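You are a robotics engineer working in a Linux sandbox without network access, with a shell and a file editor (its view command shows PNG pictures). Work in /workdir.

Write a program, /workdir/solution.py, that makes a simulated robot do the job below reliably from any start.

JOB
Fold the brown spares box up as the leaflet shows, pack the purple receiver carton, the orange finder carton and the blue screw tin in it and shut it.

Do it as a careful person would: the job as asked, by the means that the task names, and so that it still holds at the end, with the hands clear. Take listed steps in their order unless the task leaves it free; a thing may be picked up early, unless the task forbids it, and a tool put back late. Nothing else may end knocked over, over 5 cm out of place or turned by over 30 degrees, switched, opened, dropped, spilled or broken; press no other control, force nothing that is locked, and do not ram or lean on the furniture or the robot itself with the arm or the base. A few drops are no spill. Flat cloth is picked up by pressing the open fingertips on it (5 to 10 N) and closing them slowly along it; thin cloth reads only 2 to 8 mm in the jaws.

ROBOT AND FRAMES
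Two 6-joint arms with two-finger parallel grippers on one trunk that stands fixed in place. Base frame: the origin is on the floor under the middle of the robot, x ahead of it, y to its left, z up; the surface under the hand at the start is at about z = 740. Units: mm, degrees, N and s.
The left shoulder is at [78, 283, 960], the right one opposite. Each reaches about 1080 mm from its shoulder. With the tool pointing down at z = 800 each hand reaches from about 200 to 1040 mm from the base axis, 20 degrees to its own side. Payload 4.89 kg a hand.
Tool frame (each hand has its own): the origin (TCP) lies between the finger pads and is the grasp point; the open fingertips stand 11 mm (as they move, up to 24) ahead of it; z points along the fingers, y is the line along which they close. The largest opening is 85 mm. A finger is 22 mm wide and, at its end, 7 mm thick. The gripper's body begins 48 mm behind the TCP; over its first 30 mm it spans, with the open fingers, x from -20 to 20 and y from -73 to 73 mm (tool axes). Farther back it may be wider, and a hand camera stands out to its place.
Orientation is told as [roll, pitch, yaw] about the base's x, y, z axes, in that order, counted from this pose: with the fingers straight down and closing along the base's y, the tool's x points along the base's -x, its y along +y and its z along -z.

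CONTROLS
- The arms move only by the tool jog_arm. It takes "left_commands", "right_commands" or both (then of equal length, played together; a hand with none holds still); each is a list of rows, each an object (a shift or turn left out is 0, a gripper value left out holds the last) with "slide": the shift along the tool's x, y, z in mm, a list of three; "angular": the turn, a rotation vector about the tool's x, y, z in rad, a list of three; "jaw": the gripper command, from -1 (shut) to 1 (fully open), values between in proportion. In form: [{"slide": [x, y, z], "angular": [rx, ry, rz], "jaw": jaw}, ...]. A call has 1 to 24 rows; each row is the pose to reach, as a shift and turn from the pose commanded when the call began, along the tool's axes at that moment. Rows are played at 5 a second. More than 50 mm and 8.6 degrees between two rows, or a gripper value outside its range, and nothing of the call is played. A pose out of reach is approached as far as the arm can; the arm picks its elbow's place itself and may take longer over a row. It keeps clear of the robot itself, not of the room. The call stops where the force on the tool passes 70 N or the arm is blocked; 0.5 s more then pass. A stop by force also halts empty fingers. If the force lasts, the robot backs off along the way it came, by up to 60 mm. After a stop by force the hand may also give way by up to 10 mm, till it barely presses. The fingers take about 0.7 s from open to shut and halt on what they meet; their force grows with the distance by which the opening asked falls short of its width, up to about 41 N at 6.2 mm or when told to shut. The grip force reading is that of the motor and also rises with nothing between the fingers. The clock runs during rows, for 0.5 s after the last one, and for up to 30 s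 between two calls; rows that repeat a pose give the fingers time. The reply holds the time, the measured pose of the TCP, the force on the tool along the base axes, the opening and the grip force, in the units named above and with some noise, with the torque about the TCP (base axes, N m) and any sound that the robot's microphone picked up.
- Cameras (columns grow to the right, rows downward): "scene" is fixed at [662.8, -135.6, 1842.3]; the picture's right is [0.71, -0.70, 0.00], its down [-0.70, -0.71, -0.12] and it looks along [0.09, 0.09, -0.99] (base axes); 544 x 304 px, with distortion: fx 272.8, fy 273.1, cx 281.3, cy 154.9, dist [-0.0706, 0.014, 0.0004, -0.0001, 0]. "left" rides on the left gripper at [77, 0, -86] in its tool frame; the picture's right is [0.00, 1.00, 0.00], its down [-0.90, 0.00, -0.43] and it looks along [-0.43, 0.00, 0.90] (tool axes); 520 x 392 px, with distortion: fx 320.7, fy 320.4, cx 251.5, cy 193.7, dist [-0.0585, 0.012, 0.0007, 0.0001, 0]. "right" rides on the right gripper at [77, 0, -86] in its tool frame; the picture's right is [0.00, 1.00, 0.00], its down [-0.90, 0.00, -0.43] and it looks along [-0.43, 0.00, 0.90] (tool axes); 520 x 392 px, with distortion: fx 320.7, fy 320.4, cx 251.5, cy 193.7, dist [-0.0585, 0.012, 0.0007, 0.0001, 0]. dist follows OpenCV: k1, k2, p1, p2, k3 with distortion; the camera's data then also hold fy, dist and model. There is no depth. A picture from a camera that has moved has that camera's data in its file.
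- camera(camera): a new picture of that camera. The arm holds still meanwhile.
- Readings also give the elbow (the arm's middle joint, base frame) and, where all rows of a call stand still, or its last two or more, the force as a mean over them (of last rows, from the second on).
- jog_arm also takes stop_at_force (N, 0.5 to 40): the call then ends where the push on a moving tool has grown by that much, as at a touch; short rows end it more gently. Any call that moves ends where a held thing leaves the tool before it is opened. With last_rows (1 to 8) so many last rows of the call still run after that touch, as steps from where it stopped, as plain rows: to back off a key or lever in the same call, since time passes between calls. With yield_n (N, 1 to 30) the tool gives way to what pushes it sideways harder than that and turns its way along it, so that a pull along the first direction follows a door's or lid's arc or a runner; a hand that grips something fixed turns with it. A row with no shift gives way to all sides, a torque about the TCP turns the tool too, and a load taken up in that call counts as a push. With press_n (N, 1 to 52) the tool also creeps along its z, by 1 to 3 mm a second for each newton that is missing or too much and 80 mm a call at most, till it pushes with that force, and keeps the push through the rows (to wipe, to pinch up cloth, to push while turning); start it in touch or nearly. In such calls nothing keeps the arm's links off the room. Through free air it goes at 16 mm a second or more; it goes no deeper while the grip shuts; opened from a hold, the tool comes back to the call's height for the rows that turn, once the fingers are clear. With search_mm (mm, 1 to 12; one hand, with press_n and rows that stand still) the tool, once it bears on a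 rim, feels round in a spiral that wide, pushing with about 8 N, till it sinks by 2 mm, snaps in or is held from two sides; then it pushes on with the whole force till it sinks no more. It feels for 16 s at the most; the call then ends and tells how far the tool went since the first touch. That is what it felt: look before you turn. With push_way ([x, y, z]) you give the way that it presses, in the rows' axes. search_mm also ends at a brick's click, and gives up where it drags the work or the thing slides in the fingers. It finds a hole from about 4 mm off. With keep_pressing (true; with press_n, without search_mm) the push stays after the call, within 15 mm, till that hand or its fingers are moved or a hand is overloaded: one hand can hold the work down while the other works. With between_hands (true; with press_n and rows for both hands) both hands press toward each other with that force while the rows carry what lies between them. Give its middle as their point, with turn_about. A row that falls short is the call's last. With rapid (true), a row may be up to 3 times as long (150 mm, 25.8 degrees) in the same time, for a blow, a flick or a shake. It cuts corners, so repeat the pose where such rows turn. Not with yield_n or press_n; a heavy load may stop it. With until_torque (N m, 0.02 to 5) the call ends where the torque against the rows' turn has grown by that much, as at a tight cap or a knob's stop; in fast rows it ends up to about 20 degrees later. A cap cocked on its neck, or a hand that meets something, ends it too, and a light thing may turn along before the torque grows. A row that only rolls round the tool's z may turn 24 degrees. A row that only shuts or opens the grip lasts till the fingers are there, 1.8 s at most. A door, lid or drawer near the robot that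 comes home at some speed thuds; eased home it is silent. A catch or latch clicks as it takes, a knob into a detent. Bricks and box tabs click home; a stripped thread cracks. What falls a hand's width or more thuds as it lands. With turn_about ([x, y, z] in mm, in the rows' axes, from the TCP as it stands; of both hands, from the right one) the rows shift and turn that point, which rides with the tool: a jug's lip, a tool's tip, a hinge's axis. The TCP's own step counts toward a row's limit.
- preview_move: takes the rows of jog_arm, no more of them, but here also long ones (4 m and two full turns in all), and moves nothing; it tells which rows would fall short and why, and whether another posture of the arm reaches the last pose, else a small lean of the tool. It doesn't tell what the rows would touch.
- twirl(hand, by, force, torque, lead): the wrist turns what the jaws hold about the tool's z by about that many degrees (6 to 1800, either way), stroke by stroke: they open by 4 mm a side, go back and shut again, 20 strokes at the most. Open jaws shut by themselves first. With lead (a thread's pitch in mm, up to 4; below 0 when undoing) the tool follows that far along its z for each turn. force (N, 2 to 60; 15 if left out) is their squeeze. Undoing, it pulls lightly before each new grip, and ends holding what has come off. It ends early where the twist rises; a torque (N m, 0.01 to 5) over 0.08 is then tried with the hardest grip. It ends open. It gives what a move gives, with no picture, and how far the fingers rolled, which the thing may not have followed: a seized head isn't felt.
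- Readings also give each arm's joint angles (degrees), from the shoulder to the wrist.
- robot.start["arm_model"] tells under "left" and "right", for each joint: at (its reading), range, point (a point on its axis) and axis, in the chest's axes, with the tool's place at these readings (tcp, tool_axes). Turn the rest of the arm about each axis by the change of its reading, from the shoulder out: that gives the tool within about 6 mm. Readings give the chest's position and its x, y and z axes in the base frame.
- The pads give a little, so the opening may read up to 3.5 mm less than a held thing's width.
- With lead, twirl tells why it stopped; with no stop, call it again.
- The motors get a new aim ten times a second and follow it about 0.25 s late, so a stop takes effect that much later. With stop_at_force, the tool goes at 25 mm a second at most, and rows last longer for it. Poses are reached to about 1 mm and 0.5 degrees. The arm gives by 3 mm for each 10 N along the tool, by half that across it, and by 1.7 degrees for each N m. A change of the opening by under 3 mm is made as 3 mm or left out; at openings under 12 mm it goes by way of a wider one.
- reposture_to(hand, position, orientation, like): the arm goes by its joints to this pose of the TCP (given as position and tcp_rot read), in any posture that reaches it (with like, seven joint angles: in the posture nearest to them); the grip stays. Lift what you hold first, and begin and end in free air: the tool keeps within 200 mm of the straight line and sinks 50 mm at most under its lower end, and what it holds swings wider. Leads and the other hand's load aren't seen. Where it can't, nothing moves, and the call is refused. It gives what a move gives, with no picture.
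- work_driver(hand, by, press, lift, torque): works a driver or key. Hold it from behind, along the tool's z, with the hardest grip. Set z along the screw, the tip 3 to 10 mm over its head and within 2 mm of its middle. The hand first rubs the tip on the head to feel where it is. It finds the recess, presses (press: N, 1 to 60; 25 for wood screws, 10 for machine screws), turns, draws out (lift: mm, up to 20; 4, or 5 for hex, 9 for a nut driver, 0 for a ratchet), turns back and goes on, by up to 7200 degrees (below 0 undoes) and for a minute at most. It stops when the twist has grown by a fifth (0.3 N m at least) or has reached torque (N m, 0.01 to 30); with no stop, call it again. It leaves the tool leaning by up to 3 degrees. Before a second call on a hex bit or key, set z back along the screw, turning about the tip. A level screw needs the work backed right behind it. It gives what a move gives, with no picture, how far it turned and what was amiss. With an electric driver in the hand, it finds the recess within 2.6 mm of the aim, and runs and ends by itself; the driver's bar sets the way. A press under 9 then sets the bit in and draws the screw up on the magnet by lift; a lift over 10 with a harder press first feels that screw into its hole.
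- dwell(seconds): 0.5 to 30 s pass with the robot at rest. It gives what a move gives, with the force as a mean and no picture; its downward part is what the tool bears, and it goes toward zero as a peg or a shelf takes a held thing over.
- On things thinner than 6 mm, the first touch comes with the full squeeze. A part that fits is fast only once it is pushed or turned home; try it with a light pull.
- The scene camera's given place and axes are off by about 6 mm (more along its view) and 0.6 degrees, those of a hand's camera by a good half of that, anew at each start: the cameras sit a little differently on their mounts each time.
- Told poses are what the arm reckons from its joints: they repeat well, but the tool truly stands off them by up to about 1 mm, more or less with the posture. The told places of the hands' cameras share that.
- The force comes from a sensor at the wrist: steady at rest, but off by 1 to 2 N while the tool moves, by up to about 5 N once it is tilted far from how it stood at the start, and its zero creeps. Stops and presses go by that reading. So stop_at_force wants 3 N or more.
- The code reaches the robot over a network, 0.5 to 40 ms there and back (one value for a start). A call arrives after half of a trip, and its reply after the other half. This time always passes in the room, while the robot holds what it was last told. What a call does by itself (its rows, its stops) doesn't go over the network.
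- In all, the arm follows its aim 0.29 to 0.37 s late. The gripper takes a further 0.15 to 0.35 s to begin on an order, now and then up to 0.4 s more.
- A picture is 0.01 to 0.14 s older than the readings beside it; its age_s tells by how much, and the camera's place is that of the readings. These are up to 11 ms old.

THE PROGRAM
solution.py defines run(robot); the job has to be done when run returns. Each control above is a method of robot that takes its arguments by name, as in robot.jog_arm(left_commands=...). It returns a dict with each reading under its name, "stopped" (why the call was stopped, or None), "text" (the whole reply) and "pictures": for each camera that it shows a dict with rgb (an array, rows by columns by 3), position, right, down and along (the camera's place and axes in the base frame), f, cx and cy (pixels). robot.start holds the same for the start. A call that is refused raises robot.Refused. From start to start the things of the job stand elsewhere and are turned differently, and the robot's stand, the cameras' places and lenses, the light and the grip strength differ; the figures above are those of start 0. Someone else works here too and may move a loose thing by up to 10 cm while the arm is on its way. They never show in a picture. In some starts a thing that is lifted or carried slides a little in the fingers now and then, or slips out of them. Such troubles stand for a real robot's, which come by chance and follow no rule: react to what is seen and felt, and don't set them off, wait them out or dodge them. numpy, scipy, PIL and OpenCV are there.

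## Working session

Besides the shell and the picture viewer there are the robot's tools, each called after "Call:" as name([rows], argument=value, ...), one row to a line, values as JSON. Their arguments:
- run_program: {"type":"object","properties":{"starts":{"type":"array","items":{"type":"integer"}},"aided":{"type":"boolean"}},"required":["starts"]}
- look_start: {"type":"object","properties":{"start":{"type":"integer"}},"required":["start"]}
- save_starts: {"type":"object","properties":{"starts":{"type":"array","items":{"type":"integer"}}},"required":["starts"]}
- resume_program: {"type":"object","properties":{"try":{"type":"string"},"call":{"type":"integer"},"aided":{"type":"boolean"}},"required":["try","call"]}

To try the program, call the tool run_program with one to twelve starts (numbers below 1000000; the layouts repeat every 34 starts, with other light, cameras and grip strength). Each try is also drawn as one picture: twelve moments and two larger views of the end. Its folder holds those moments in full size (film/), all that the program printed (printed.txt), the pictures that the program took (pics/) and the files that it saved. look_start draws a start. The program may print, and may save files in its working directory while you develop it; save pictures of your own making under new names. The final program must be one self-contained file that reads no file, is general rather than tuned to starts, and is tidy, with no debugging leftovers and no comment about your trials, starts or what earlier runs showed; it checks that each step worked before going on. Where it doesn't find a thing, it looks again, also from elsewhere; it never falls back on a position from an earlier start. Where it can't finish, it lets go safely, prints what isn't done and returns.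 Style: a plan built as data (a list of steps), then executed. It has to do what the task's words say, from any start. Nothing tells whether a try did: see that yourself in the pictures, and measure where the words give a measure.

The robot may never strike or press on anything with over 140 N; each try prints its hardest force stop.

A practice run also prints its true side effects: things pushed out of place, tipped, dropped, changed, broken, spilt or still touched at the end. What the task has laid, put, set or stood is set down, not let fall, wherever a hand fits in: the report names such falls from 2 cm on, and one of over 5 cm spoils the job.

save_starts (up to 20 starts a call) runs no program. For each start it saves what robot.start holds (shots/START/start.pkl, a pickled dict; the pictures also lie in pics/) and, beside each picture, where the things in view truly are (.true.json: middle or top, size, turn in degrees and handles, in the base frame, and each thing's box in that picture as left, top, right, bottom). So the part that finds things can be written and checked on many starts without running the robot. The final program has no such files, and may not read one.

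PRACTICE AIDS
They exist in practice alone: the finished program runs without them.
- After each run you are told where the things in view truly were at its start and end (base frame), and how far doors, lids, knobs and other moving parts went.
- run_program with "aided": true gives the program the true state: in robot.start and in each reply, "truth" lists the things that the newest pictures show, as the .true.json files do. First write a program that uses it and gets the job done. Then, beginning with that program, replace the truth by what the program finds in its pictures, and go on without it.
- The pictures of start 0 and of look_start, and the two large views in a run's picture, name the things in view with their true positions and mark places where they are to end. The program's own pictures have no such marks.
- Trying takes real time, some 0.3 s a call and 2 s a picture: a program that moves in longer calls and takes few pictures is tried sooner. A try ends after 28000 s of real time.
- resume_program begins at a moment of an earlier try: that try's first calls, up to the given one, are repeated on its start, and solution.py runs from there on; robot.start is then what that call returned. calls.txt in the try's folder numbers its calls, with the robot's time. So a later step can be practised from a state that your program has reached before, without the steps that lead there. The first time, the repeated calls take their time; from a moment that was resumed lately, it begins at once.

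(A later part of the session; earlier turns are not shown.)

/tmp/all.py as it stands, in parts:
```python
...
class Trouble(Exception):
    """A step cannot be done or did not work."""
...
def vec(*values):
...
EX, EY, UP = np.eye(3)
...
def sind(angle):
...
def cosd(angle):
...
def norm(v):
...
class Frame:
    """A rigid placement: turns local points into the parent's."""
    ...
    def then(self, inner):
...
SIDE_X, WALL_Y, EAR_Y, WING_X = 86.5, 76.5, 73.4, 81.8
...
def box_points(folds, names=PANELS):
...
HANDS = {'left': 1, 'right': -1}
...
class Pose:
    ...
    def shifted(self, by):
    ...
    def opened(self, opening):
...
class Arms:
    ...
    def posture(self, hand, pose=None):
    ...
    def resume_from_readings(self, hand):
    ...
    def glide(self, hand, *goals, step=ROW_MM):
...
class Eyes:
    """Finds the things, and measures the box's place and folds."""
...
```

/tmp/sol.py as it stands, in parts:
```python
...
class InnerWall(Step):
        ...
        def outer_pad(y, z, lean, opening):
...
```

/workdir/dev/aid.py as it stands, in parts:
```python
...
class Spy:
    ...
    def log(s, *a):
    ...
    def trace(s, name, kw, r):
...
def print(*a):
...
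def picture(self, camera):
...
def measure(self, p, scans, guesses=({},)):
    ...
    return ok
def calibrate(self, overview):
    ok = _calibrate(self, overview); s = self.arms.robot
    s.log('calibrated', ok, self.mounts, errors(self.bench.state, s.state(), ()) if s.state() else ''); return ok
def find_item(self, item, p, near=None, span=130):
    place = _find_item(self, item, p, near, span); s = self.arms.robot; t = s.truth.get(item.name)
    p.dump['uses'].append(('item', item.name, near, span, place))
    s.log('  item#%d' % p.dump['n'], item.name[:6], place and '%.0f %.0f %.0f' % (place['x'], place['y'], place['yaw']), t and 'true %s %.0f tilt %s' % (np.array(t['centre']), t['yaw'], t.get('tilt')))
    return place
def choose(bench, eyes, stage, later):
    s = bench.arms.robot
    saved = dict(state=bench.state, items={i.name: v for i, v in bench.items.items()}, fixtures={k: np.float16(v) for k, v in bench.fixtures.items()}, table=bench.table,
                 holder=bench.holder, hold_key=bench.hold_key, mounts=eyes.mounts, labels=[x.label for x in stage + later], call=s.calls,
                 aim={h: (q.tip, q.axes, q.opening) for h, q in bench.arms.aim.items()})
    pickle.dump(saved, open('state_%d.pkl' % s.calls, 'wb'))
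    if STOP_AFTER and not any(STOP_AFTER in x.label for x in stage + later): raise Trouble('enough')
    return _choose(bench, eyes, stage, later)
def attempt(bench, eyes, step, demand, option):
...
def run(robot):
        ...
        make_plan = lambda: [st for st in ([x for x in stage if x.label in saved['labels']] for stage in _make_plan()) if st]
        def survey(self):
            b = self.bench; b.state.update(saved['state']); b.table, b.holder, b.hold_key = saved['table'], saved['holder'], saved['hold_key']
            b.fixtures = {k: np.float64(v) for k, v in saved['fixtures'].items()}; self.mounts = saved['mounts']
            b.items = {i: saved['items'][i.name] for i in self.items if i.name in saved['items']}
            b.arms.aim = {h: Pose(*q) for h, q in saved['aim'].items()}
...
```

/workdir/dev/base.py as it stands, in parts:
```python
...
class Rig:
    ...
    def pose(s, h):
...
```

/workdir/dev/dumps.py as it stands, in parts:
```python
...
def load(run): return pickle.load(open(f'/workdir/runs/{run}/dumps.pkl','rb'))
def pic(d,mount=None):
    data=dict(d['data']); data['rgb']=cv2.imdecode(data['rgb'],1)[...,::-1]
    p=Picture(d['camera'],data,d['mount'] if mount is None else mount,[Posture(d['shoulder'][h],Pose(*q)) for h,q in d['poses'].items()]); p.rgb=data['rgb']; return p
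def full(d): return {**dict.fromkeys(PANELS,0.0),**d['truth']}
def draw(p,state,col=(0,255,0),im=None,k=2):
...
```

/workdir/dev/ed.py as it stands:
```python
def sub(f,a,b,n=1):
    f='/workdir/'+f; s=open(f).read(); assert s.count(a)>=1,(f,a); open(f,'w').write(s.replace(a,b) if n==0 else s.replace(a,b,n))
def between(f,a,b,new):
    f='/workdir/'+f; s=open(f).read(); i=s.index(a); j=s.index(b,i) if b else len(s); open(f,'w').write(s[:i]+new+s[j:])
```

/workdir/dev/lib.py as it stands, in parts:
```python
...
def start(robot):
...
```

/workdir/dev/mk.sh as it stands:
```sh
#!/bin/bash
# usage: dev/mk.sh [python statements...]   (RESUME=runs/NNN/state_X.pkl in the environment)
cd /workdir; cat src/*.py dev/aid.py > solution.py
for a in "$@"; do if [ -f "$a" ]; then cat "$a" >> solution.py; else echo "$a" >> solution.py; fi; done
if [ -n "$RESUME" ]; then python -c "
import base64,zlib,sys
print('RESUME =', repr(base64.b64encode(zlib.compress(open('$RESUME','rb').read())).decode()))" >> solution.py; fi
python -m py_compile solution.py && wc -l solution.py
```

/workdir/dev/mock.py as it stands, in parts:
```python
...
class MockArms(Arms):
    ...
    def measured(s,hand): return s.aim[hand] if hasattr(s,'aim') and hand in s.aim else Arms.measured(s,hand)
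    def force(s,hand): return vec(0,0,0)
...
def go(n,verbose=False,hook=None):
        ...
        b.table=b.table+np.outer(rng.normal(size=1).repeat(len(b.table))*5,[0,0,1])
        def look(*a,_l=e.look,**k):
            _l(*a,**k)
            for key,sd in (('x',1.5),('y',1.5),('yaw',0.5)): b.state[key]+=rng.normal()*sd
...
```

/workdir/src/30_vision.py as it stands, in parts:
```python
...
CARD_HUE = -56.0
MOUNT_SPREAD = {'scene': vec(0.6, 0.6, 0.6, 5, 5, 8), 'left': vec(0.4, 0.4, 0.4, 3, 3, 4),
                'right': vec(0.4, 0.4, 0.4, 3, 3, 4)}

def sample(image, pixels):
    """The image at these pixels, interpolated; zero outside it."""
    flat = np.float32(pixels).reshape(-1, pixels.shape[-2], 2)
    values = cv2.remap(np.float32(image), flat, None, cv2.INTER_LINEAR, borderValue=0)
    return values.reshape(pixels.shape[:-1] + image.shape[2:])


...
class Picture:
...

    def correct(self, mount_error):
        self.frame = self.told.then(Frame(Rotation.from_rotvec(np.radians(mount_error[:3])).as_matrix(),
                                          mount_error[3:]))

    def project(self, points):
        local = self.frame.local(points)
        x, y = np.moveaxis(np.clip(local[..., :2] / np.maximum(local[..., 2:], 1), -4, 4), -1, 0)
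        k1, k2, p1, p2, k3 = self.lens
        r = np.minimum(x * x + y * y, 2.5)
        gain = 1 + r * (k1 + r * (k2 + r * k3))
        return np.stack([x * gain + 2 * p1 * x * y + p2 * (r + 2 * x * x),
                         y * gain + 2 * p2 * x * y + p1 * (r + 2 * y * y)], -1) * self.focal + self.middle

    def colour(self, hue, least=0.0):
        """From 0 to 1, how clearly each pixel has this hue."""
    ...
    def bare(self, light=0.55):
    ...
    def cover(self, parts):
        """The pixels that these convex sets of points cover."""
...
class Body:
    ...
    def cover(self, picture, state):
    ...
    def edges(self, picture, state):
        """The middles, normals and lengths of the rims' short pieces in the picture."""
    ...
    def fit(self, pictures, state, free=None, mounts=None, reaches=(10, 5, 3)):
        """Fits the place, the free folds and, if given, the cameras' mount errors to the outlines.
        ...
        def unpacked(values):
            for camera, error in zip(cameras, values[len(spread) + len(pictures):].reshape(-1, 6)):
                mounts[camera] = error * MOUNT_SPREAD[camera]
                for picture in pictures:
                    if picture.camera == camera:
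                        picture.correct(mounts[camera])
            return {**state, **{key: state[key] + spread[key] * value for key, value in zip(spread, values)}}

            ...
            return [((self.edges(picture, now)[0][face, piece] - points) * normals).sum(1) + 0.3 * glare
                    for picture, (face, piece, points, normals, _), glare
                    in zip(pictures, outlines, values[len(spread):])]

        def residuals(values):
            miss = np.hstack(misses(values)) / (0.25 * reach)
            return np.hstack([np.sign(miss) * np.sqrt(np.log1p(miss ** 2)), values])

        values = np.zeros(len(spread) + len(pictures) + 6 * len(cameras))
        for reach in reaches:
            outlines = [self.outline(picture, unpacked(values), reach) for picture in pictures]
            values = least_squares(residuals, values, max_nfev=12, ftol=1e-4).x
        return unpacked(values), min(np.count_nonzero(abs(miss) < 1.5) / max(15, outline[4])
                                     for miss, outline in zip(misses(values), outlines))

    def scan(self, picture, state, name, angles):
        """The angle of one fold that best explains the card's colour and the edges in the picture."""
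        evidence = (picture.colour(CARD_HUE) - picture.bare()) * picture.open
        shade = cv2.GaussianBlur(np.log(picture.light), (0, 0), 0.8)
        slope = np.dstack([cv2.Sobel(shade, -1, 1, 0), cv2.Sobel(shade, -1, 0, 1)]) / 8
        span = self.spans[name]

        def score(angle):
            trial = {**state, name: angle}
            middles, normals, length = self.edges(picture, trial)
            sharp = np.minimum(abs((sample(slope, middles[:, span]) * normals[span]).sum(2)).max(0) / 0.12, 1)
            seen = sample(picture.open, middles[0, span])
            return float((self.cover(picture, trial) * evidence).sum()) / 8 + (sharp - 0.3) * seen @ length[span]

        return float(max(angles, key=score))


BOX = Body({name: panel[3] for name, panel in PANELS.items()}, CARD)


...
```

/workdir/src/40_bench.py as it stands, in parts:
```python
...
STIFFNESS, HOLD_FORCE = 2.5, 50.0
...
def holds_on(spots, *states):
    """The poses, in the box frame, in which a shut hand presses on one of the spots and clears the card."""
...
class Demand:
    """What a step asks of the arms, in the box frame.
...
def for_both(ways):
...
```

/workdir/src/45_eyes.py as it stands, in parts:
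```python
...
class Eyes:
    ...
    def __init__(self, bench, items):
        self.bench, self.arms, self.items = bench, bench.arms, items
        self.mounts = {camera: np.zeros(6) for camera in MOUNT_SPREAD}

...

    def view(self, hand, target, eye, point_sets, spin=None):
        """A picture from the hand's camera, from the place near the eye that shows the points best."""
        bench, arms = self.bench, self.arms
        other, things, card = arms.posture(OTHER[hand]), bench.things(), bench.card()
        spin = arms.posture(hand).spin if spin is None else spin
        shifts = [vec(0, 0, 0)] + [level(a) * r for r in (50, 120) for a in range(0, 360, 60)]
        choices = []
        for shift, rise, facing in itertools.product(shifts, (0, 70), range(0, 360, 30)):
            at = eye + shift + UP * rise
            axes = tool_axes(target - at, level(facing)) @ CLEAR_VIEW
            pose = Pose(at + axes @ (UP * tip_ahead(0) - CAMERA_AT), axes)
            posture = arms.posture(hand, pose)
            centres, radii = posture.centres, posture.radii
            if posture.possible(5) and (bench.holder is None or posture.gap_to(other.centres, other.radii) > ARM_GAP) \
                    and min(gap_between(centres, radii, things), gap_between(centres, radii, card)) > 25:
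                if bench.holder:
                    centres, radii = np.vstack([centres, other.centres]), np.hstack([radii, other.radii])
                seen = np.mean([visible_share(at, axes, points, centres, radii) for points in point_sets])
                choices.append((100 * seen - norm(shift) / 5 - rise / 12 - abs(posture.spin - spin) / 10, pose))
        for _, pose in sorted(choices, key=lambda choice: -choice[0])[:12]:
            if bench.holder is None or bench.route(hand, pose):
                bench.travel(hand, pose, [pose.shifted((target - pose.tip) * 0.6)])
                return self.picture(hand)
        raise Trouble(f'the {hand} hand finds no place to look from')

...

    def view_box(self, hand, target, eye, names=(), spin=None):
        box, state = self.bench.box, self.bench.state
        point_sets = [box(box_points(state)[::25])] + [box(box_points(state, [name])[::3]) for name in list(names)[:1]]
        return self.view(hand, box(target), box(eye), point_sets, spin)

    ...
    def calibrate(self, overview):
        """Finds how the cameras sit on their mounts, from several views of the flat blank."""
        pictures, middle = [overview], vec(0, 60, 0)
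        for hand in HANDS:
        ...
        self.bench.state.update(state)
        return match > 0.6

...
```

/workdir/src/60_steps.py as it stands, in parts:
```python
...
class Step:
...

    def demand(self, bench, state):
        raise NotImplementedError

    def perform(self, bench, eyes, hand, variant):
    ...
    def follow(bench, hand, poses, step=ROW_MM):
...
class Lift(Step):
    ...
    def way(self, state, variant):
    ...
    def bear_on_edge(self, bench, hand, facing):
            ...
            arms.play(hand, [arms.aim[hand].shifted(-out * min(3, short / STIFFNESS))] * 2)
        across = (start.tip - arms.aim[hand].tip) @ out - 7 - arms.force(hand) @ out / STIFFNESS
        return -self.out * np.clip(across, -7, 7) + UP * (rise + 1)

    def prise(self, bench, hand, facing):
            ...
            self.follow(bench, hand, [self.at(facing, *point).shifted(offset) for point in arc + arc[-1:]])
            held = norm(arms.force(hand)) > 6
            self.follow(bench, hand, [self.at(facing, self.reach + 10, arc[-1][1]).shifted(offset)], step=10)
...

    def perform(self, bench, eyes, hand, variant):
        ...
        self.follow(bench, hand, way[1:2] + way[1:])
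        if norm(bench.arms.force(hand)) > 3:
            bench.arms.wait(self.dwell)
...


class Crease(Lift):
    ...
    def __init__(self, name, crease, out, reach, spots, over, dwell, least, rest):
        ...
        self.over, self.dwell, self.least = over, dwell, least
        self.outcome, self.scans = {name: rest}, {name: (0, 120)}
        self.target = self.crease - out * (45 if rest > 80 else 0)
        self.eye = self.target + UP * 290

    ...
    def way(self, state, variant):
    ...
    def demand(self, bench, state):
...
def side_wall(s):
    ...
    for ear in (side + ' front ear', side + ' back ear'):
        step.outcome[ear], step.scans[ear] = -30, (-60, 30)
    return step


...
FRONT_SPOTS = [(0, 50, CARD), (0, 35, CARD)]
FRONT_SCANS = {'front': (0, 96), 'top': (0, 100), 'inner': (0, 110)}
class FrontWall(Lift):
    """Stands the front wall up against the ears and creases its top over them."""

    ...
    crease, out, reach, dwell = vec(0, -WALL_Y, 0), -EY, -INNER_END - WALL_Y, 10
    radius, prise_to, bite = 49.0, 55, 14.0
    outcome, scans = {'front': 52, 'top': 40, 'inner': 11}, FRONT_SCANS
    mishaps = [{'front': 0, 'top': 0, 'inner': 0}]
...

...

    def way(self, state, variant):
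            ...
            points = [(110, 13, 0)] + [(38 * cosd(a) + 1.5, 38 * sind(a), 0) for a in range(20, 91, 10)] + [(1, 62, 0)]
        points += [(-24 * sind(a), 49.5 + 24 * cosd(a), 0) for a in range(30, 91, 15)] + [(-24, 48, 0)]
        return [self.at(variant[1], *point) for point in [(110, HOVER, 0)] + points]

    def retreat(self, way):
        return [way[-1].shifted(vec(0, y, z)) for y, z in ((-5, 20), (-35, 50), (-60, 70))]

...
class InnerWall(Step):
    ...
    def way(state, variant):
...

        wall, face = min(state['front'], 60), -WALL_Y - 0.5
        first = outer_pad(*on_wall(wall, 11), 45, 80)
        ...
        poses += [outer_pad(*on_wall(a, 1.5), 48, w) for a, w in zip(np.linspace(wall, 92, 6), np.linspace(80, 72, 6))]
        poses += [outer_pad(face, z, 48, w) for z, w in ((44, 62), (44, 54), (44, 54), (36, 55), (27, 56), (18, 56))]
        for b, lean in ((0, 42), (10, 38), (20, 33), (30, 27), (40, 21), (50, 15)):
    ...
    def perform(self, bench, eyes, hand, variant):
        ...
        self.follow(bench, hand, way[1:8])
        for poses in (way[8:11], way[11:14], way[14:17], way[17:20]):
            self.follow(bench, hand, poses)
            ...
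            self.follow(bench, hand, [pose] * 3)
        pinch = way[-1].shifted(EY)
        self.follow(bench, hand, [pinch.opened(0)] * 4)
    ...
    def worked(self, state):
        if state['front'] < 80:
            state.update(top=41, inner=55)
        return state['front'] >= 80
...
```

```bash
cd /workdir && cat > /tmp/e3.py <<'EOF'
from ed import *
V,E='src/30_vision.py','src/45_eyes.py'
between(V,"MOUNT_SPREAD = ","\n\ndef sample","""# How far a camera may be off its told place: a turn and a shift on its mount, and a tilt of the arm that bears it.
MOUNT_SPREAD = {'scene': vec(0.6, 0.6, 0.6, 5, 5, 8, 0.001, 0.001),
                **dict.fromkeys(HANDS, vec(0.4, 0.4, 0.4, 3, 3, 7, 0.25, 0.25))}
TCP_IN_CAMERA = vec(0, 32, 110)
""")
between(V,"    def correct(self, mount_error):","    def project(","""    def correct(self, mount_error):
        on_mount, of_arm = Rotation.from_rotvec([mount_error[:3], (*mount_error[6:], 0)], degrees=True).as_matrix()
        pivot = self.told(TCP_IN_CAMERA)
        self.frame = Frame(of_arm, pivot - of_arm @ pivot).then(self.told).then(Frame(on_mount, mount_error[3:6]))

""")
sub(V,".reshape(-1, 6)):",".reshape(-1, 8)):")
sub(V,"values = np.zeros(len(spread) + len(pictures) + 6 * len(cameras))","values = np.hstack([np.zeros(len(spread) + len(pictures))]\n                           + [mounts[camera] / MOUNT_SPREAD[camera] for camera in cameras])")
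sub(E,"{camera: np.zeros(6) for camera in MOUNT_SPREAD}","{camera: np.zeros(8) for camera in MOUNT_SPREAD}")
sub(E,"def view(self, hand, target, eye, point_sets, spin=None):","def view(self, hand, target, eye, point_sets, facings=range(0, 360, 30)):")
sub(E,"        spin = arms.posture(hand).spin if spin is None else spin\n","        spin = arms.posture(hand).spin\n")
sub(E,"itertools.product(shifts, (0, 70), range(0, 360, 30))","itertools.product(shifts, (0, 70), facings)")
between(E,"    def view_box(","    def look(","""    def view_box(self, hand, target, eye, names=()):
        box, state = self.bench.box, self.bench.state
        point_sets = [box(box_points(state)[::25])] + [box(box_points(state, [name])[::3]) for name in list(names)[:1]]
        return self.view(hand, box(target), box(eye), point_sets)

""")
between(E,"    def calibrate(","    def survey(","""    def calibrate(self, overview):
        \"\"\"Finds how far the cameras are off, from views of the flat blank: high and low, and both ways round.\"\"\"
        bench, pictures, match = self.bench, [overview], 0
        for height, y, hands in ((400, 60, HANDS), (200, 110, reversed(HANDS))):
            for hand, facing in itertools.product(hands, (0, 180)):
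                target, card = bench.box(vec(0, y, 0)), bench.box(box_points({})[::25])
                with contextlib.suppress(Trouble):
                    pictures.append(self.view(hand, target, target + UP * height, [card[cdist(card, [target])[:, 0] < height]],
                                              bench.state['yaw'] + facing + vec(0, -30, 30)))
                    if len(pictures) == 2:
                        self.measure(pictures[-1], {})
            state, match = BOX.fit(pictures, bench.state, mounts=self.mounts, reaches=(14, 9, 5, 3))
            bench.state.update(state)
        return match > 0.6 and all(picture.camera in MOUNT_SPREAD for picture in pictures)

""")
sub(E,"        return match > 0.6 and all(picture.camera in MOUNT_SPREAD for picture in pictures)","        return match > 0.6")
sub('dev/aid.py',"self.mounts = saved['mounts']","self.mounts = {c: np.r_[m, 0, 0][:8] for c, m in saved['mounts'].items()}")
sub('dev/dumps.py',"d['mount'] if mount is None else mount","np.r_[d['mount'] if mount is None else mount,0,0][:8]")
sub('dev/aid.py',"s.log('calibrated', ok, self.mounts,","s.log('calibrated', ok, *(c[0] + str(np.round(m * (10, 10, 10, 1, 1, 1, 10, 10)).astype(int)) for c, m in self.mounts.items()), '%.0fs' % time.process_time(),")
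EOF
PYTHONPATH=dev python /tmp/e3.py; grep -n "spin" dev/mock.py; cat > /tmp/v3.py <<'EOF'
from dumps import *
ims=[]
for run,n in (('055_start5',14),('055_start8',8),('058_start5',11),('058_start5',12)):
    d=load(run)[n]; p=pic(d); u=d['uses'][-1]
    im=draw(p,u[4],(0,0,255),k=1.5); ims.append(im); print(run,n,{k:round(v) for k,v in u[4].items() if abs(v)>.5},{k:round(v) for k,v in d['truth'].items() if abs(v)>.5})
cv2.imwrite('/tmp/a.png',np.vstack([np.hstack(ims[:2]),np.hstack(ims[2:])]))
EOF
PYTHONPATH=dev:$PYTHONPATH python /tmp/v3.py
```

```text
14:            if q.reserve<0 or abs(q.spin)>169.5: s.bad.add('reach %s %s %s'%(s.tag,hand,'far' if q.reserve<0 else 'spin')+' line %d'%[f for f in __import__('inspect').stack(0)[1:] if f.function not in ('glide','follow','play')][0].lineno)
65:            for y,spin in ((-30,-70),(60,0),(150,70)): e.view_box(hand,vec(0,60,0),vec(0,y,350),spin=spin)
055_start5 14 {'right side': 96, 'right front ear': -41, 'right back ear': -41, 'left side': 86, 'left front ear': -39, 'left back ear': 5, 'x': 767, 'y': 51, 'yaw': 128} {'x': 767, 'y': 52, 'yaw': 128, 'left back ear': 83, 'right back ear': -40, 'right side': 95, 'left side': 86, 'right front ear': -40, 'left front ear': -38}
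055_start8 8 {'left side': 85, 'left front ear': -34, 'left back ear': -34, 'x': 832, 'y': 36, 'yaw': 6} {'x': 832, 'y': 35, 'yaw': 5, 'left front ear': -39, 'left side': 94, 'left back ear': -39}
058_start5 11 {'front': 61, 'top': 25, 'inner': 8, 'right side': 87, 'right front ear': 90, 'right back ear': 83, 'left side': 85, 'left front ear': 88, 'left back ear': 84, 'x': 637, 'y': 108, 'yaw': -143} {'x': 641, 'y': 108, 'yaw': -143, 'right side': 87, 'front': 52, 'right front ear': 85, 'top': 13, 'inner': 40, 'right back ear': 81, 'left side': 85, 'left front ear': 83, 'left back ear': 82}
058_start5 12 {'front': 50, 'top': 80, 'inner': 100, 'right side': 89, 'right front ear': 90, 'right back ear': 83, 'left side': 88, 'left front ear': 88, 'left back ear': 84, 'x': 637, 'y': 110, 'yaw': -143} {'x': 641, 'y': 109, 'yaw': -143, 'right side': 88, 'front': 52, 'right front ear': 86, 'top': 29, 'inner': 73, 'right back ear': 81, 'left side': 88, 'left front ear': 86, 'left back ear': 82}
```

View /tmp/a.png

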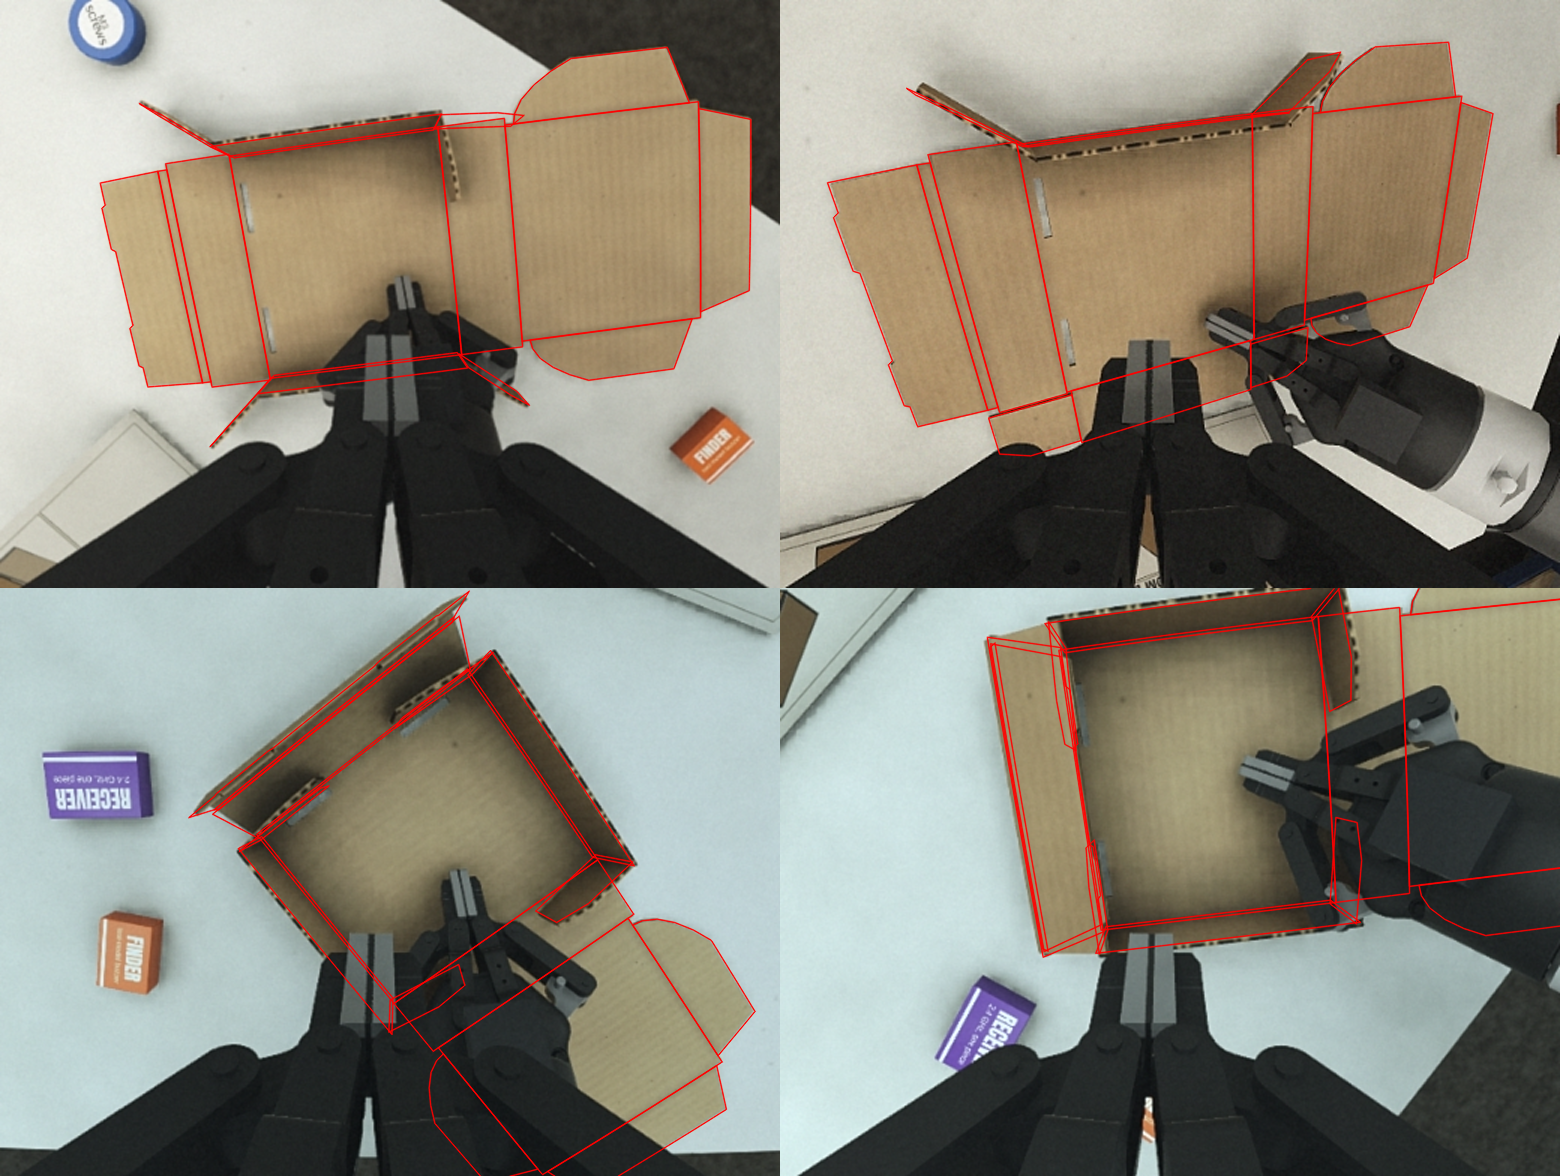

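```bash
cd /workdir && cat > /tmp/e4.py <<'EOF'
from ed import *
V='src/30_vision.py'
between(V,"    def scan(self","\n\nBOX = ",'''    def scan(self, picture, state, name, angles):
        """The angle of one fold that best explains the card's colour, its rims and the flutes in its cut edges."""
        evidence = (picture.colour(CARD_HUE) - picture.bare()) * picture.open
        shade = cv2.GaussianBlur(np.log(picture.light), (0, 0), 0.8)
        slope = np.dstack([cv2.Sobel(shade, -1, 1, 0), cv2.Sobel(shade, -1, 0, 1)]) / 8
        flutes = np.minimum(np.sqrt(abs(cv2.cornerMinEigenVal(shade, 5))) / FL, 1)
        flutes *= cv2.blur(picture.colour(CARD_HUE), (5, 5)) > 0.3
        span = self.spans[name]

        def score(angle):
            trial = {**state, name: angle}
            middles, normals, length = self.edges(picture, trial)
            sharp = np.minimum(abs((sample(slope, middles[:, span]) * normals[span]).sum(2)).max(0) / 0.12, 1)
            fluted, seen = (sample(image, middles[:, span].mean(0)) for image in (flutes, picture.open))
            rims = (sharp - 0.3 + FW * (fluted - F0)) * seen @ length[span]
            return float((self.cover(picture, trial) * evidence).sum()) / 8 + rims

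        return float(max(angles, key=score))
''')
EOF
PYTHONPATH=dev python /tmp/e4.py; ls runs/*/dumps.pkl | wc -l; cat > dev/vtest.py <<'EOF'
from dumps import *
import dumps,types,os
def cases(since=40):
    for f in sorted(glob.glob('/workdir/runs/*/dumps.pkl')):
        run=f.split('/')[-2]
        if int(run[:3])<since: continue
        for d in load(run):
            for u in d['uses']:
                if u[0]=='measure' and u[2] and d['truth'] and 'poses' in d: yield run,d,u
def test(C,show=8):
    out=[];E={}
    for run,d,u in C:
        b=types.SimpleNamespace(state=dict(u[1]),arms=None); e=Eyes(b,[]); ok=e.measure(pic(d),u[2],u[5] if len(u)>5 else ({},)); t=d['truth']
        for n in u[2]:
            if n in t and n not in('top','inner'):
                er=b.state[n]-t[n]; E.setdefault(n.split()[-1],[]).append(er)
                if abs(er)>show or not ok: out.append('%s#%d %s %.0f/%.0f%s'%(run[:3],d['n'],n,b.state[n],t[n],'' if ok else ' NO'))
    print('  ',{k:'%d:%.1f'%(len(v),np.median(np.abs(v))) for k,v in E.items()}); print('  ','; '.join(out))
if __name__=='__main__':
    C=list(cases()); print(len(C))
    for par in sys.argv[1:] or ['']:
        exec(par,dumps.G); print(par); test(C)
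EOF
time PYTHONPATH=dev:$PYTHONPATH python dev/vtest.py "FL,FW,F0=.04,0,.2" "FL,FW,F0=.04,2,.2" "FL,FW,F0=.025,2,.3" "FL,FW,F0=.06,4,.1"
```

```text
21
67
FL,FW,F0=.04,0,.2
   {'side': '30:0.5', 'ear': '44:3.1', 'front': '26:1.7', 'flap': '1:1.2', 'wing': '2:0.6', 'back': '8:0.9', 'lid': '8:0.8'}
   051#14 lid 90/10 NO; 051#14 back 89/58 NO; 051#16 lid 90/5 NO; 051#16 back 89/29 NO; 055#9 right side 22/4; 055#12 left side 34/4; 055#10 left side 33/0; 055#10 left front ear 11/0; 055#10 left back ear 16/0; 055#12 left side 30/2; 055#14 left back ear 5/83; 055#8 left side 85/94; 055#9 left side 85/96; 055#10 left side 85/96; 058#2 left back ear 5/83; 058#11 front 61/52; 058#13 front 30/41
FL,FW,F0=.04,2,.2
   {'side': '30:0.4', 'ear': '44:1.6', 'front': '26:1.7', 'flap': '1:1.2', 'wing': '2:0.6', 'back': '8:0.9', 'lid': '8:0.8'}
   051#14 lid 90/10 NO; 051#14 back 89/58 NO; 051#16 lid 90/5 NO; 051#16 back 89/29 NO; 055#9 right side 24/4; 055#9 right back ear 16/0; 055#12 left side 34/4; 055#10 left side 33/0; 055#10 left front ear 12/0; 055#10 left back ear 16/0; 055#12 left side 30/2; 055#12 left back ear 16/0; 058#13 front 30/41
FL,FW,F0=.025,2,.3
   {'side': '30:0.5', 'ear': '44:3.1', 'front': '26:1.7', 'flap': '1:1.2', 'wing': '2:0.6', 'back': '8:0.9', 'lid': '8:0.8'}
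   051#14 lid 90/10 NO; 051#14 back 89/58 NO; 051#16 lid 90/5 NO; 051#16 back 89/29 NO; 055#9 right side 24/4; 055#9 right back ear 16/0; 055#12 left side 34/4; 055#10 left side 33/0; 055#10 left front ear 12/0; 055#10 left back ear 16/0; 055#12 left side 30/2; 055#12 left back ear 15/0; 055#8 left side 85/94; 055#9 left side 85/96; 055#10 left side 85/96; 058#13 front 30/41
FL,FW,F0=.06,4,.1
   {'side': '30:0.4', 'ear': '44:1.5', 'front': '26:1.7', 'flap': '1:1.2', 'wing': '2:0.6', 'back': '8:0.9', 'lid': '8:1.2'}
   051#14 lid 90/10 NO; 051#14 back 89/58 NO; 051#16 lid 90/5 NO; 051#16 back 89/29 NO; 055#9 right side 24/4; 055#9 right back ear 16/0; 055#12 left side 34/4; 055#12 left back ear 22/0; 055#10 left side 33/0; 055#10 left front ear 12/0; 055#10 left back ear 16/0; 055#12 left side 30/2; 058#13 front 30/41
real	2m45.384s
user	2m38.152s
sys	0m1.860s
```

```bash
cd /workdir && sed -i 's|/ FL, 1)|/ 0.05, 1)|; s|(sharp - 0.3 + FW \* (fluted - F0))|(sharp + 3 * fluted - 0.75)|' src/30_vision.py && cat > /tmp/p3.py <<'EOF'
def execute(bench, eyes, plan):
    s=bench.arms.robot; arms=bench.arms; hand='left'; s.calls=233
    arms.aim[hand]=arms.measured(hand).opened(0); arms.resume_from_readings(hand)
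    p=arms.aim[hand]
    for dz in (4,8,12,16,20):
        arms.glide(hand,*[p.shifted(-UP*dz)]*2)
    p=arms.measured(hand).opened(0)
    arms.glide(hand,*[p]*2)
    arms.glide(hand,*[p.opened(30).shifted(UP*2)]*4)
    arms.glide(hand,p.opened(30).shifted(UP*70))
    raise Trouble('enough')
EOF
RESUME=runs/058_start5/state_218.pkl dev/mk.sh /tmp/p3.py
```

```text
1982 solution.py
```

Call:
resume_program(try="058_start5", call=233, aided=true)

```text
start 5: the program ran to its end; ended at 484 s after 12 calls; force stops 0; side effects: none; picture: runs/059_start5/film.png
truly, at the start (base frame, mm): brown spares box middle [767.0, 51.0, 741.0], turned 127.0 degrees; purple receiver carton middle [423.0, 151.0, 749.0], turned 180.0 degrees; brown spares box inside top [765.0, 50.0, 743.0], turned 127.0 degrees; orange finder carton middle [433.0, 35.0, 749.0], turned -100.0 degrees; blue screw tin middle [994.0, -7.0, 749.0], turned 140.0 degrees; brown spares box lid flap middle [538.0, -123.0, 741.0], turned to 0.0 degrees (shut 90.0, open 0.0); brown spares box lid middle [611.0, -68.0, 741.0], turned to -0.0 degrees (shut 90.0, open 0.0); leaflet middle [688.0, 402.0, 873.0], turned -17.0 degrees; brown spares box left lid wing middle [669.0, -149.0, 741.0], turned to 0.0 degrees (shut 90.0, open 0.0); brown spares box right lid wing middle [547.0, 10.0, 741.0], turned to 0.0 degrees (shut 90.0, open 0.0); brown spares box back wall middle [686.0, -10.0, 741.0], turned to -0.0 degrees (shut 90.0, open 0.0); brown spares box left back ear middle [754.0, -97.0, 741.0], turned to 0.0 degrees (shut 90.0, open 0.0); brown spares box right back ear middle [620.0, 78.0, 741.0], turned to 0.0 degrees (shut 90.0, open 0.0); brown spares box right side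 middle [699.0, 139.0, 741.0], turned to -0.0 degrees (shut 90.0, open 0.0); brown spares box left side middle [834.0, -37.0, 741.0], turned to 0.0 degrees (shut 90.0, open 0.0); brown spares box right front ear middle [781.0, 201.0, 741.0], turned to -0.0 degrees (shut 90.0, open 0.0)
truly, at the end (base frame, mm): brown spares box middle [638.0, 108.0, 742.0], turned -142.0 degrees; purple receiver carton middle [423.0, 151.0, 749.0], turned 180.0 degrees; brown spares box inside top [639.0, 106.0, 743.0], turned -142.0 degrees; orange finder carton middle [433.0, 35.0, 749.0], turned -100.0 degrees; blue screw tin middle [994.0, -7.0, 749.0], turned 140.0 degrees; brown spares box right back ear middle [637.0, 9.0, 766.0], turned to 81.1 degrees (shut 90.0, open 0.0); brown spares box left back ear middle [733.0, 84.0, 766.0], turned to 82.3 degrees (shut 90.0, open 0.0); brown spares box inner wall middle [586.0, 175.0, 795.0], turned to 72.7 degrees (shut 90.0, open 0.0); brown spares box right side middle [569.0, 55.0, 766.0], turned to 88.0 degrees (shut 90.0, open 0.0); brown spares box back wall middle [699.0, 28.0, 742.0], turned to 0.0 degrees (shut 90.0, open 0.0); brown spares box left side middle [707.0, 161.0, 766.0], turned to 88.0 degrees (shut 90.0, open 0.0); brown spares box wall top middle [573.0, 192.0, 783.0], turned to 33.5 degrees (shut 90.0, open 0.0); brown spares box front wall middle [582.0, 180.0, 761.0], turned to 52.0 degrees (shut 90.0, open 0.0); brown spares box right front ear middle [546.0, 132.0, 767.0], turned to 85.8 degrees (shut 90.0, open 0.0); brown spares box left front ear middle [638.0, 203.0, 767.0], turned to 85.8 degrees (shut 90.0, open 0.0); brown spares box lid middle [757.0, -48.0, 742.0], turned to -0.0 degrees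 (shut 90.0, open 0.0)
truly, parts that move: brown spares box lid flap turns from 90 (shut) to 0 (open) degrees: 0 at the start, 0 to 0 on the way, 0 at the end; brown spares box lid turns from 90 (shut) to 0 (open) degrees: -0 at the start, -0.1 to 0.1 on the way, -0 at the end; brown spares box left lid wing turns from 90 (shut) to 0 (open) degrees: 0 at the start, 0 to 0.1 on the way, 0.1 at the end; brown spares box right lid wing turns from 90 (shut) to 0 (open) degrees: 0 at the start, 0 to 0 on the way, 0 at the end; brown spares box back wall turns from 90 (shut) to 0 (open) degrees: -0 at the start, -0.2 to 0.1 on the way, 0 at the end; brown spares box left back ear turns from 90 (shut) to 0 (open) degrees: 0 at the start, -66.9 to 162.5 on the way, 82.3 at the end; brown spares box right back ear turns from 90 (shut) to 0 (open) degrees: 0 at the start, -40.1 to 160.8 on the way, 81.1 at the end; brown spares box right side turns from 90 (shut) to 0 (open) degrees: -0 at the start, -0 to 94.6 on the way, 88 at the end
```

```bash
cd /workdir && R=runs/$(ls runs | tail -1); cat $R/log.txt | cut -c1-150;  cat $R/trace.txt | sed 's/R0 tip\[[^]]*\] F\[[^]]*\] op[^ ]* //' | cut -c1-130
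```

```text
Stopped: enough. Not done: roll the inner wall in; press the tabs home; fold the right wing up; fold the left wing up; fold the flap up; lift the lid 
end: 245 calls 484s cpu 1s front=52 inner=73 lbe=82 lfe=86 ls=88 rbe=81 rfe=86 rs=88 top=34
234 471s L2 tip[  0.1 -73.8   8.5] F[ 3.4 -6.6  5.4] op9.1/29  front=90 inner=120 lbe=82 lfe=90 ls=88 rbe=81 rfe=90 rs=88 top=59
235 472s L2 tip[  0.1 -73.7   8.5] F[ 3.  -6.4 14.3] op9.1/29  
236 473s L2 tip[ -0.  -73.7   8.4] F[  6.2 -10.7  24.5] op9.1/29  top=60
237 474s L2 tip[ -0.  -73.6   8.2] F[  6.1 -11.2  32.9] op9.1/28  inner=119
238 475s L2 tip[ -0.8 -73.6   5.1] F[  5.9 -11.7  32.7] op9.1/29  top=61
239 476s L2 tip[ -0.8 -73.6   5.1] F[ 1.9 -5.7  0.1] op9.1/29  
240 478s L4 tip[ -1.4 -72.4   9. ] F[-0.4  1.2 -0.2] op30.4/1  front=89 inner=113 top=50
241 479s L2 tip[ -1.3 -73.1  76.6] F[ 0.3 -0.4 -0.6] op29.9/0  front=52 inner=73 lfe=86 rfe=86 top=34
242 480s L4 tip[ -1.  -72.7  76.8] F[ 0.1 -0.3 -0.3] op43.9/0  
243 482s L5 tip[ -0.6 -73.7 147. ] F[ 0.1 -0.3 -0.6] op43.9/0  
244 483s R4 tip[-0.1 22.  17.1] F[0.9 0.5 0.7] op0.0/23  
245 484s R2 tip[-0.6 22.7 89.8] F[0.9 0.8 0.4] op0.0/23  
```

```bash
cd /workdir && cat > /tmp/e5.py <<'EOF'
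from ed import *
S='src/60_steps.py'
sub(S,"""        across = (start.tip - arms.aim[hand].tip) @ out - 7 - arms.force(hand) @ out / STIFFNESS
        return -self.out * np.clip(across, -7, 7) + UP * (rise + 1)
""","""        return self.out * np.clip((arms.measured(hand).tip - start.tip) @ out + 7, -5, 5) + UP * (rise + 1)
""")
sub(S,"held = norm(arms.force(hand)) > 6","held = norm(arms.force(hand)) > 2.5")
sub(S,"if norm(bench.arms.force(hand)) > 3:","if norm(bench.arms.force(hand)) > 2.5:")
sub(S,"49.0, 55, 14.0","49.0, 50, 14.0")
sub(S,"[(-24 * sind(a), 49.5 + 24 * cosd(a), 0) for a in range(30, 91, 15)] + [(-24, 48, 0)]","[(-21 * sind(a), 49.5 + 21 * cosd(a), 0) for a in range(30, 91, 15)] + [(-22, z, 0) for z in (44, 39)]")
sub(S,"((-5, 20), (-35, 50), (-60, 70))","((0, 16), (-5, 30), (-35, 60), (-60, 80))")
sub(S,'''    """Stands the front wall up against the ears and creases its top over them."""''','''    """Stands the front wall up against the ears, bends its top over them and presses that crease flat."""''')
sub(S,"{'front': 52, 'top': 40, 'inner': 11}, FRONT_SCANS","{'front': 52, 'top': 50, 'inner': 15}, FRONT_SCANS")
sub(S,"        self.outcome, self.scans = {name: rest}, {name: (0, 120)}\n","        self.outcome, self.scans, self.mishaps = {name: rest}, {name: (0, 120)}, [{name: 0}]\n")
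sub(S,"        step.outcome[ear], step.scans[ear] = -30, (-60, 30)\n","        step.outcome[ear], step.scans[ear], step.mishaps[0][ear] = -38, (-60, 30), 0\n")
between(S,"        poses += [outer_pad(face, z, 48, w) for z, w in ((44, 62)","    def demand(self, bench, state):\n        return Demand(for_both({(0, facing): self.way(state, (0, facing)) for facing in (1, -1)}),\n                      holds_on(FRONT_SPOTS, state, {**state, 'front': 90, 'top': 90","""        return poses + [outer_pad(face, z, lean, w) for z, lean, w in (
            (45, 48, 58), (45, 48, 43), (44, 32, 43), (43, 16, 43), (40, 2, 43), (32, 0, 36), (26, 0, 30), (21, 0, 24),
            (14, 0, 20), (10, 0, 16), (10, 0, 12), (10, 0, 8))]

""")
between(S,"        for poses in (way[8:11]","        pinch = way[-1]","""        for pose in way[8:]:
            self.follow(bench, hand, [pose] * 3)
            if bench.arms.measured(hand).opening > pose.opening + 8:
                raise Trouble('the inner wall jams between the fingers')
""")
sub(S,"face = min(state['front'], 60), -WALL_Y - 0.5","face = min(state['front'], 60), -WALL_Y")
sub(S,"state.update(top=41, inner=55)","state.update(top=50, inner=55)")
EOF
PYTHONPATH=dev python /tmp/e5.py; RESUME=runs/058_start5/state_172.pkl dev/mk.sh "OVERRIDE=False; ATTEMPTS=2; STOP_AFTER='tabs'"; cat > dev/tr.sh <<'EOF'
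#!/bin/bash
# usage: dev/tr.sh RUN FROM TO  (trace without the resting hand)
R=$(ls -d /workdir/runs/$1* | tail -1); awk -v a=$2 -v b=$3 '$1>=a && $1<=b' $R/trace.txt | sed -E '/[LR][1-9]/s/[LR]0 tip\[[^]]*\] F\[[^]]*\] op[^ ]* //; s/ +/ /g; s/\[ /[/g' | cut -c1-150
EOF
chmod +x dev/tr.sh
```

```text
1968 solution.py
```

Call:
resume_program(try="058_start5", call=172, aided=true)

```text
start 5: the program ran to its end; ended at 502 s after 77 calls; force stops 0; side effects: none; picture: runs/060_start5/film.png
truly, at the start (base frame, mm): brown spares box middle [767.0, 51.0, 741.0], turned 127.0 degrees; purple receiver carton middle [423.0, 151.0, 749.0], turned 180.0 degrees; brown spares box inside top [765.0, 50.0, 743.0], turned 127.0 degrees; orange finder carton middle [433.0, 35.0, 749.0], turned -100.0 degrees; blue screw tin middle [994.0, -7.0, 749.0], turned 140.0 degrees; brown spares box lid flap middle [538.0, -123.0, 741.0], turned to 0.0 degrees (shut 90.0, open 0.0); brown spares box lid middle [611.0, -68.0, 741.0], turned to -0.0 degrees (shut 90.0, open 0.0); leaflet middle [688.0, 402.0, 873.0], turned -17.0 degrees; brown spares box left lid wing middle [669.0, -149.0, 741.0], turned to 0.0 degrees (shut 90.0, open 0.0); brown spares box right lid wing middle [547.0, 10.0, 741.0], turned to 0.0 degrees (shut 90.0, open 0.0); brown spares box back wall middle [686.0, -10.0, 741.0], turned to -0.0 degrees (shut 90.0, open 0.0); brown spares box left back ear middle [754.0, -97.0, 741.0], turned to 0.0 degrees (shut 90.0, open 0.0); brown spares box right back ear middle [620.0, 78.0, 741.0], turned to 0.0 degrees (shut 90.0, open 0.0); brown spares box right side middle [699.0, 139.0, 741.0], turned to -0.0 degrees (shut 90.0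, open 0.0); brown spares box left side middle [834.0, -37.0, 741.0], turned to 0.0 degrees (shut 90.0, open 0.0); brown spares box right front ear middle [781.0, 201.0, 741.0], turned to -0.0 degrees (shut 90.0, open 0.0)
truly, at the end (base frame, mm): brown spares box middle [636.0, 107.0, 742.0], turned -142.0 degrees; purple receiver carton middle [423.0, 151.0, 749.0], turned 180.0 degrees; brown spares box inside top [637.0, 105.0, 743.0], turned -142.0 degrees; orange finder carton middle [433.0, 35.0, 749.0], turned -100.0 degrees; blue screw tin middle [994.0, -7.0, 749.0], turned 140.0 degrees; brown spares box inner wall middle [585.0, 173.0, 799.0], turned to 37.0 degrees (shut 90.0, open 0.0); brown spares box right side middle [568.0, 54.0, 766.0], turned to 90.0 degrees (shut 90.0, open 0.0); brown spares box wall top middle [572.0, 190.0, 783.0], turned to 56.4 degrees (shut 90.0, open 0.0); brown spares box right front ear middle [545.0, 130.0, 766.0], turned to 87.3 degrees (shut 90.0, open 0.0); brown spares box right back ear middle [637.0, 9.0, 765.0], turned to 81.1 degrees (shut 90.0, open 0.0); brown spares box front wall middle [580.0, 179.0, 761.0], turned to 52.2 degrees (shut 90.0, open 0.0); brown spares box left front ear middle [636.0, 201.0, 766.0], turned to 87.3 degrees (shut 90.0, open 0.0); brown spares box left side middle [705.0, 160.0, 766.0], turned to 90.0 degrees (shut 90.0, open 0.0); brown spares box left back ear middle [731.0, 83.0, 765.0], turned to 82.3 degrees (shut 90.0, open 0.0); brown spares box back wall middle [698.0, 27.0, 742.0], turned to -0.0 degrees (shut 90.0, open 0.0); brown spares box right lid wing middle [679.0, -112.0, 742.0], turned to 0.0 degrees (shut 90.0, open 0.0)
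truly, parts that move: brown spares box lid flap turns from 90 (shut) to 0 (open) degrees: 0 at the start, 0 to 0 on the way, 0 at the end; brown spares box lid turns from 90 (shut) to 0 (open) degrees: -0 at the start, -0.1 to 0.1 on the way, 0 at the end; brown spares box left lid wing turns from 90 (shut) to 0 (open) degrees: 0 at the start, 0 to 0.1 on the way, 0.1 at the end; brown spares box right lid wing turns from 90 (shut) to 0 (open) degrees: 0 at the start, 0 to 0 on the way, 0 at the end; brown spares box back wall turns from 90 (shut) to 0 (open) degrees: -0 at the start, -0.2 to 0.1 on the way, -0 at the end; brown spares box left back ear turns from 90 (shut) to 0 (open) degrees: 0 at the start, -66.9 to 162.5 on the way, 82.3 at the end; brown spares box right back ear turns from 90 (shut) to 0 (open) degrees: 0 at the start, -40.1 to 160.8 on the way, 81.1 at the end; brown spares box right side turns from 90 (shut) to 0 (open) degrees: -0 at the start, -0 to 94.6 on the way, 90 at the end
```

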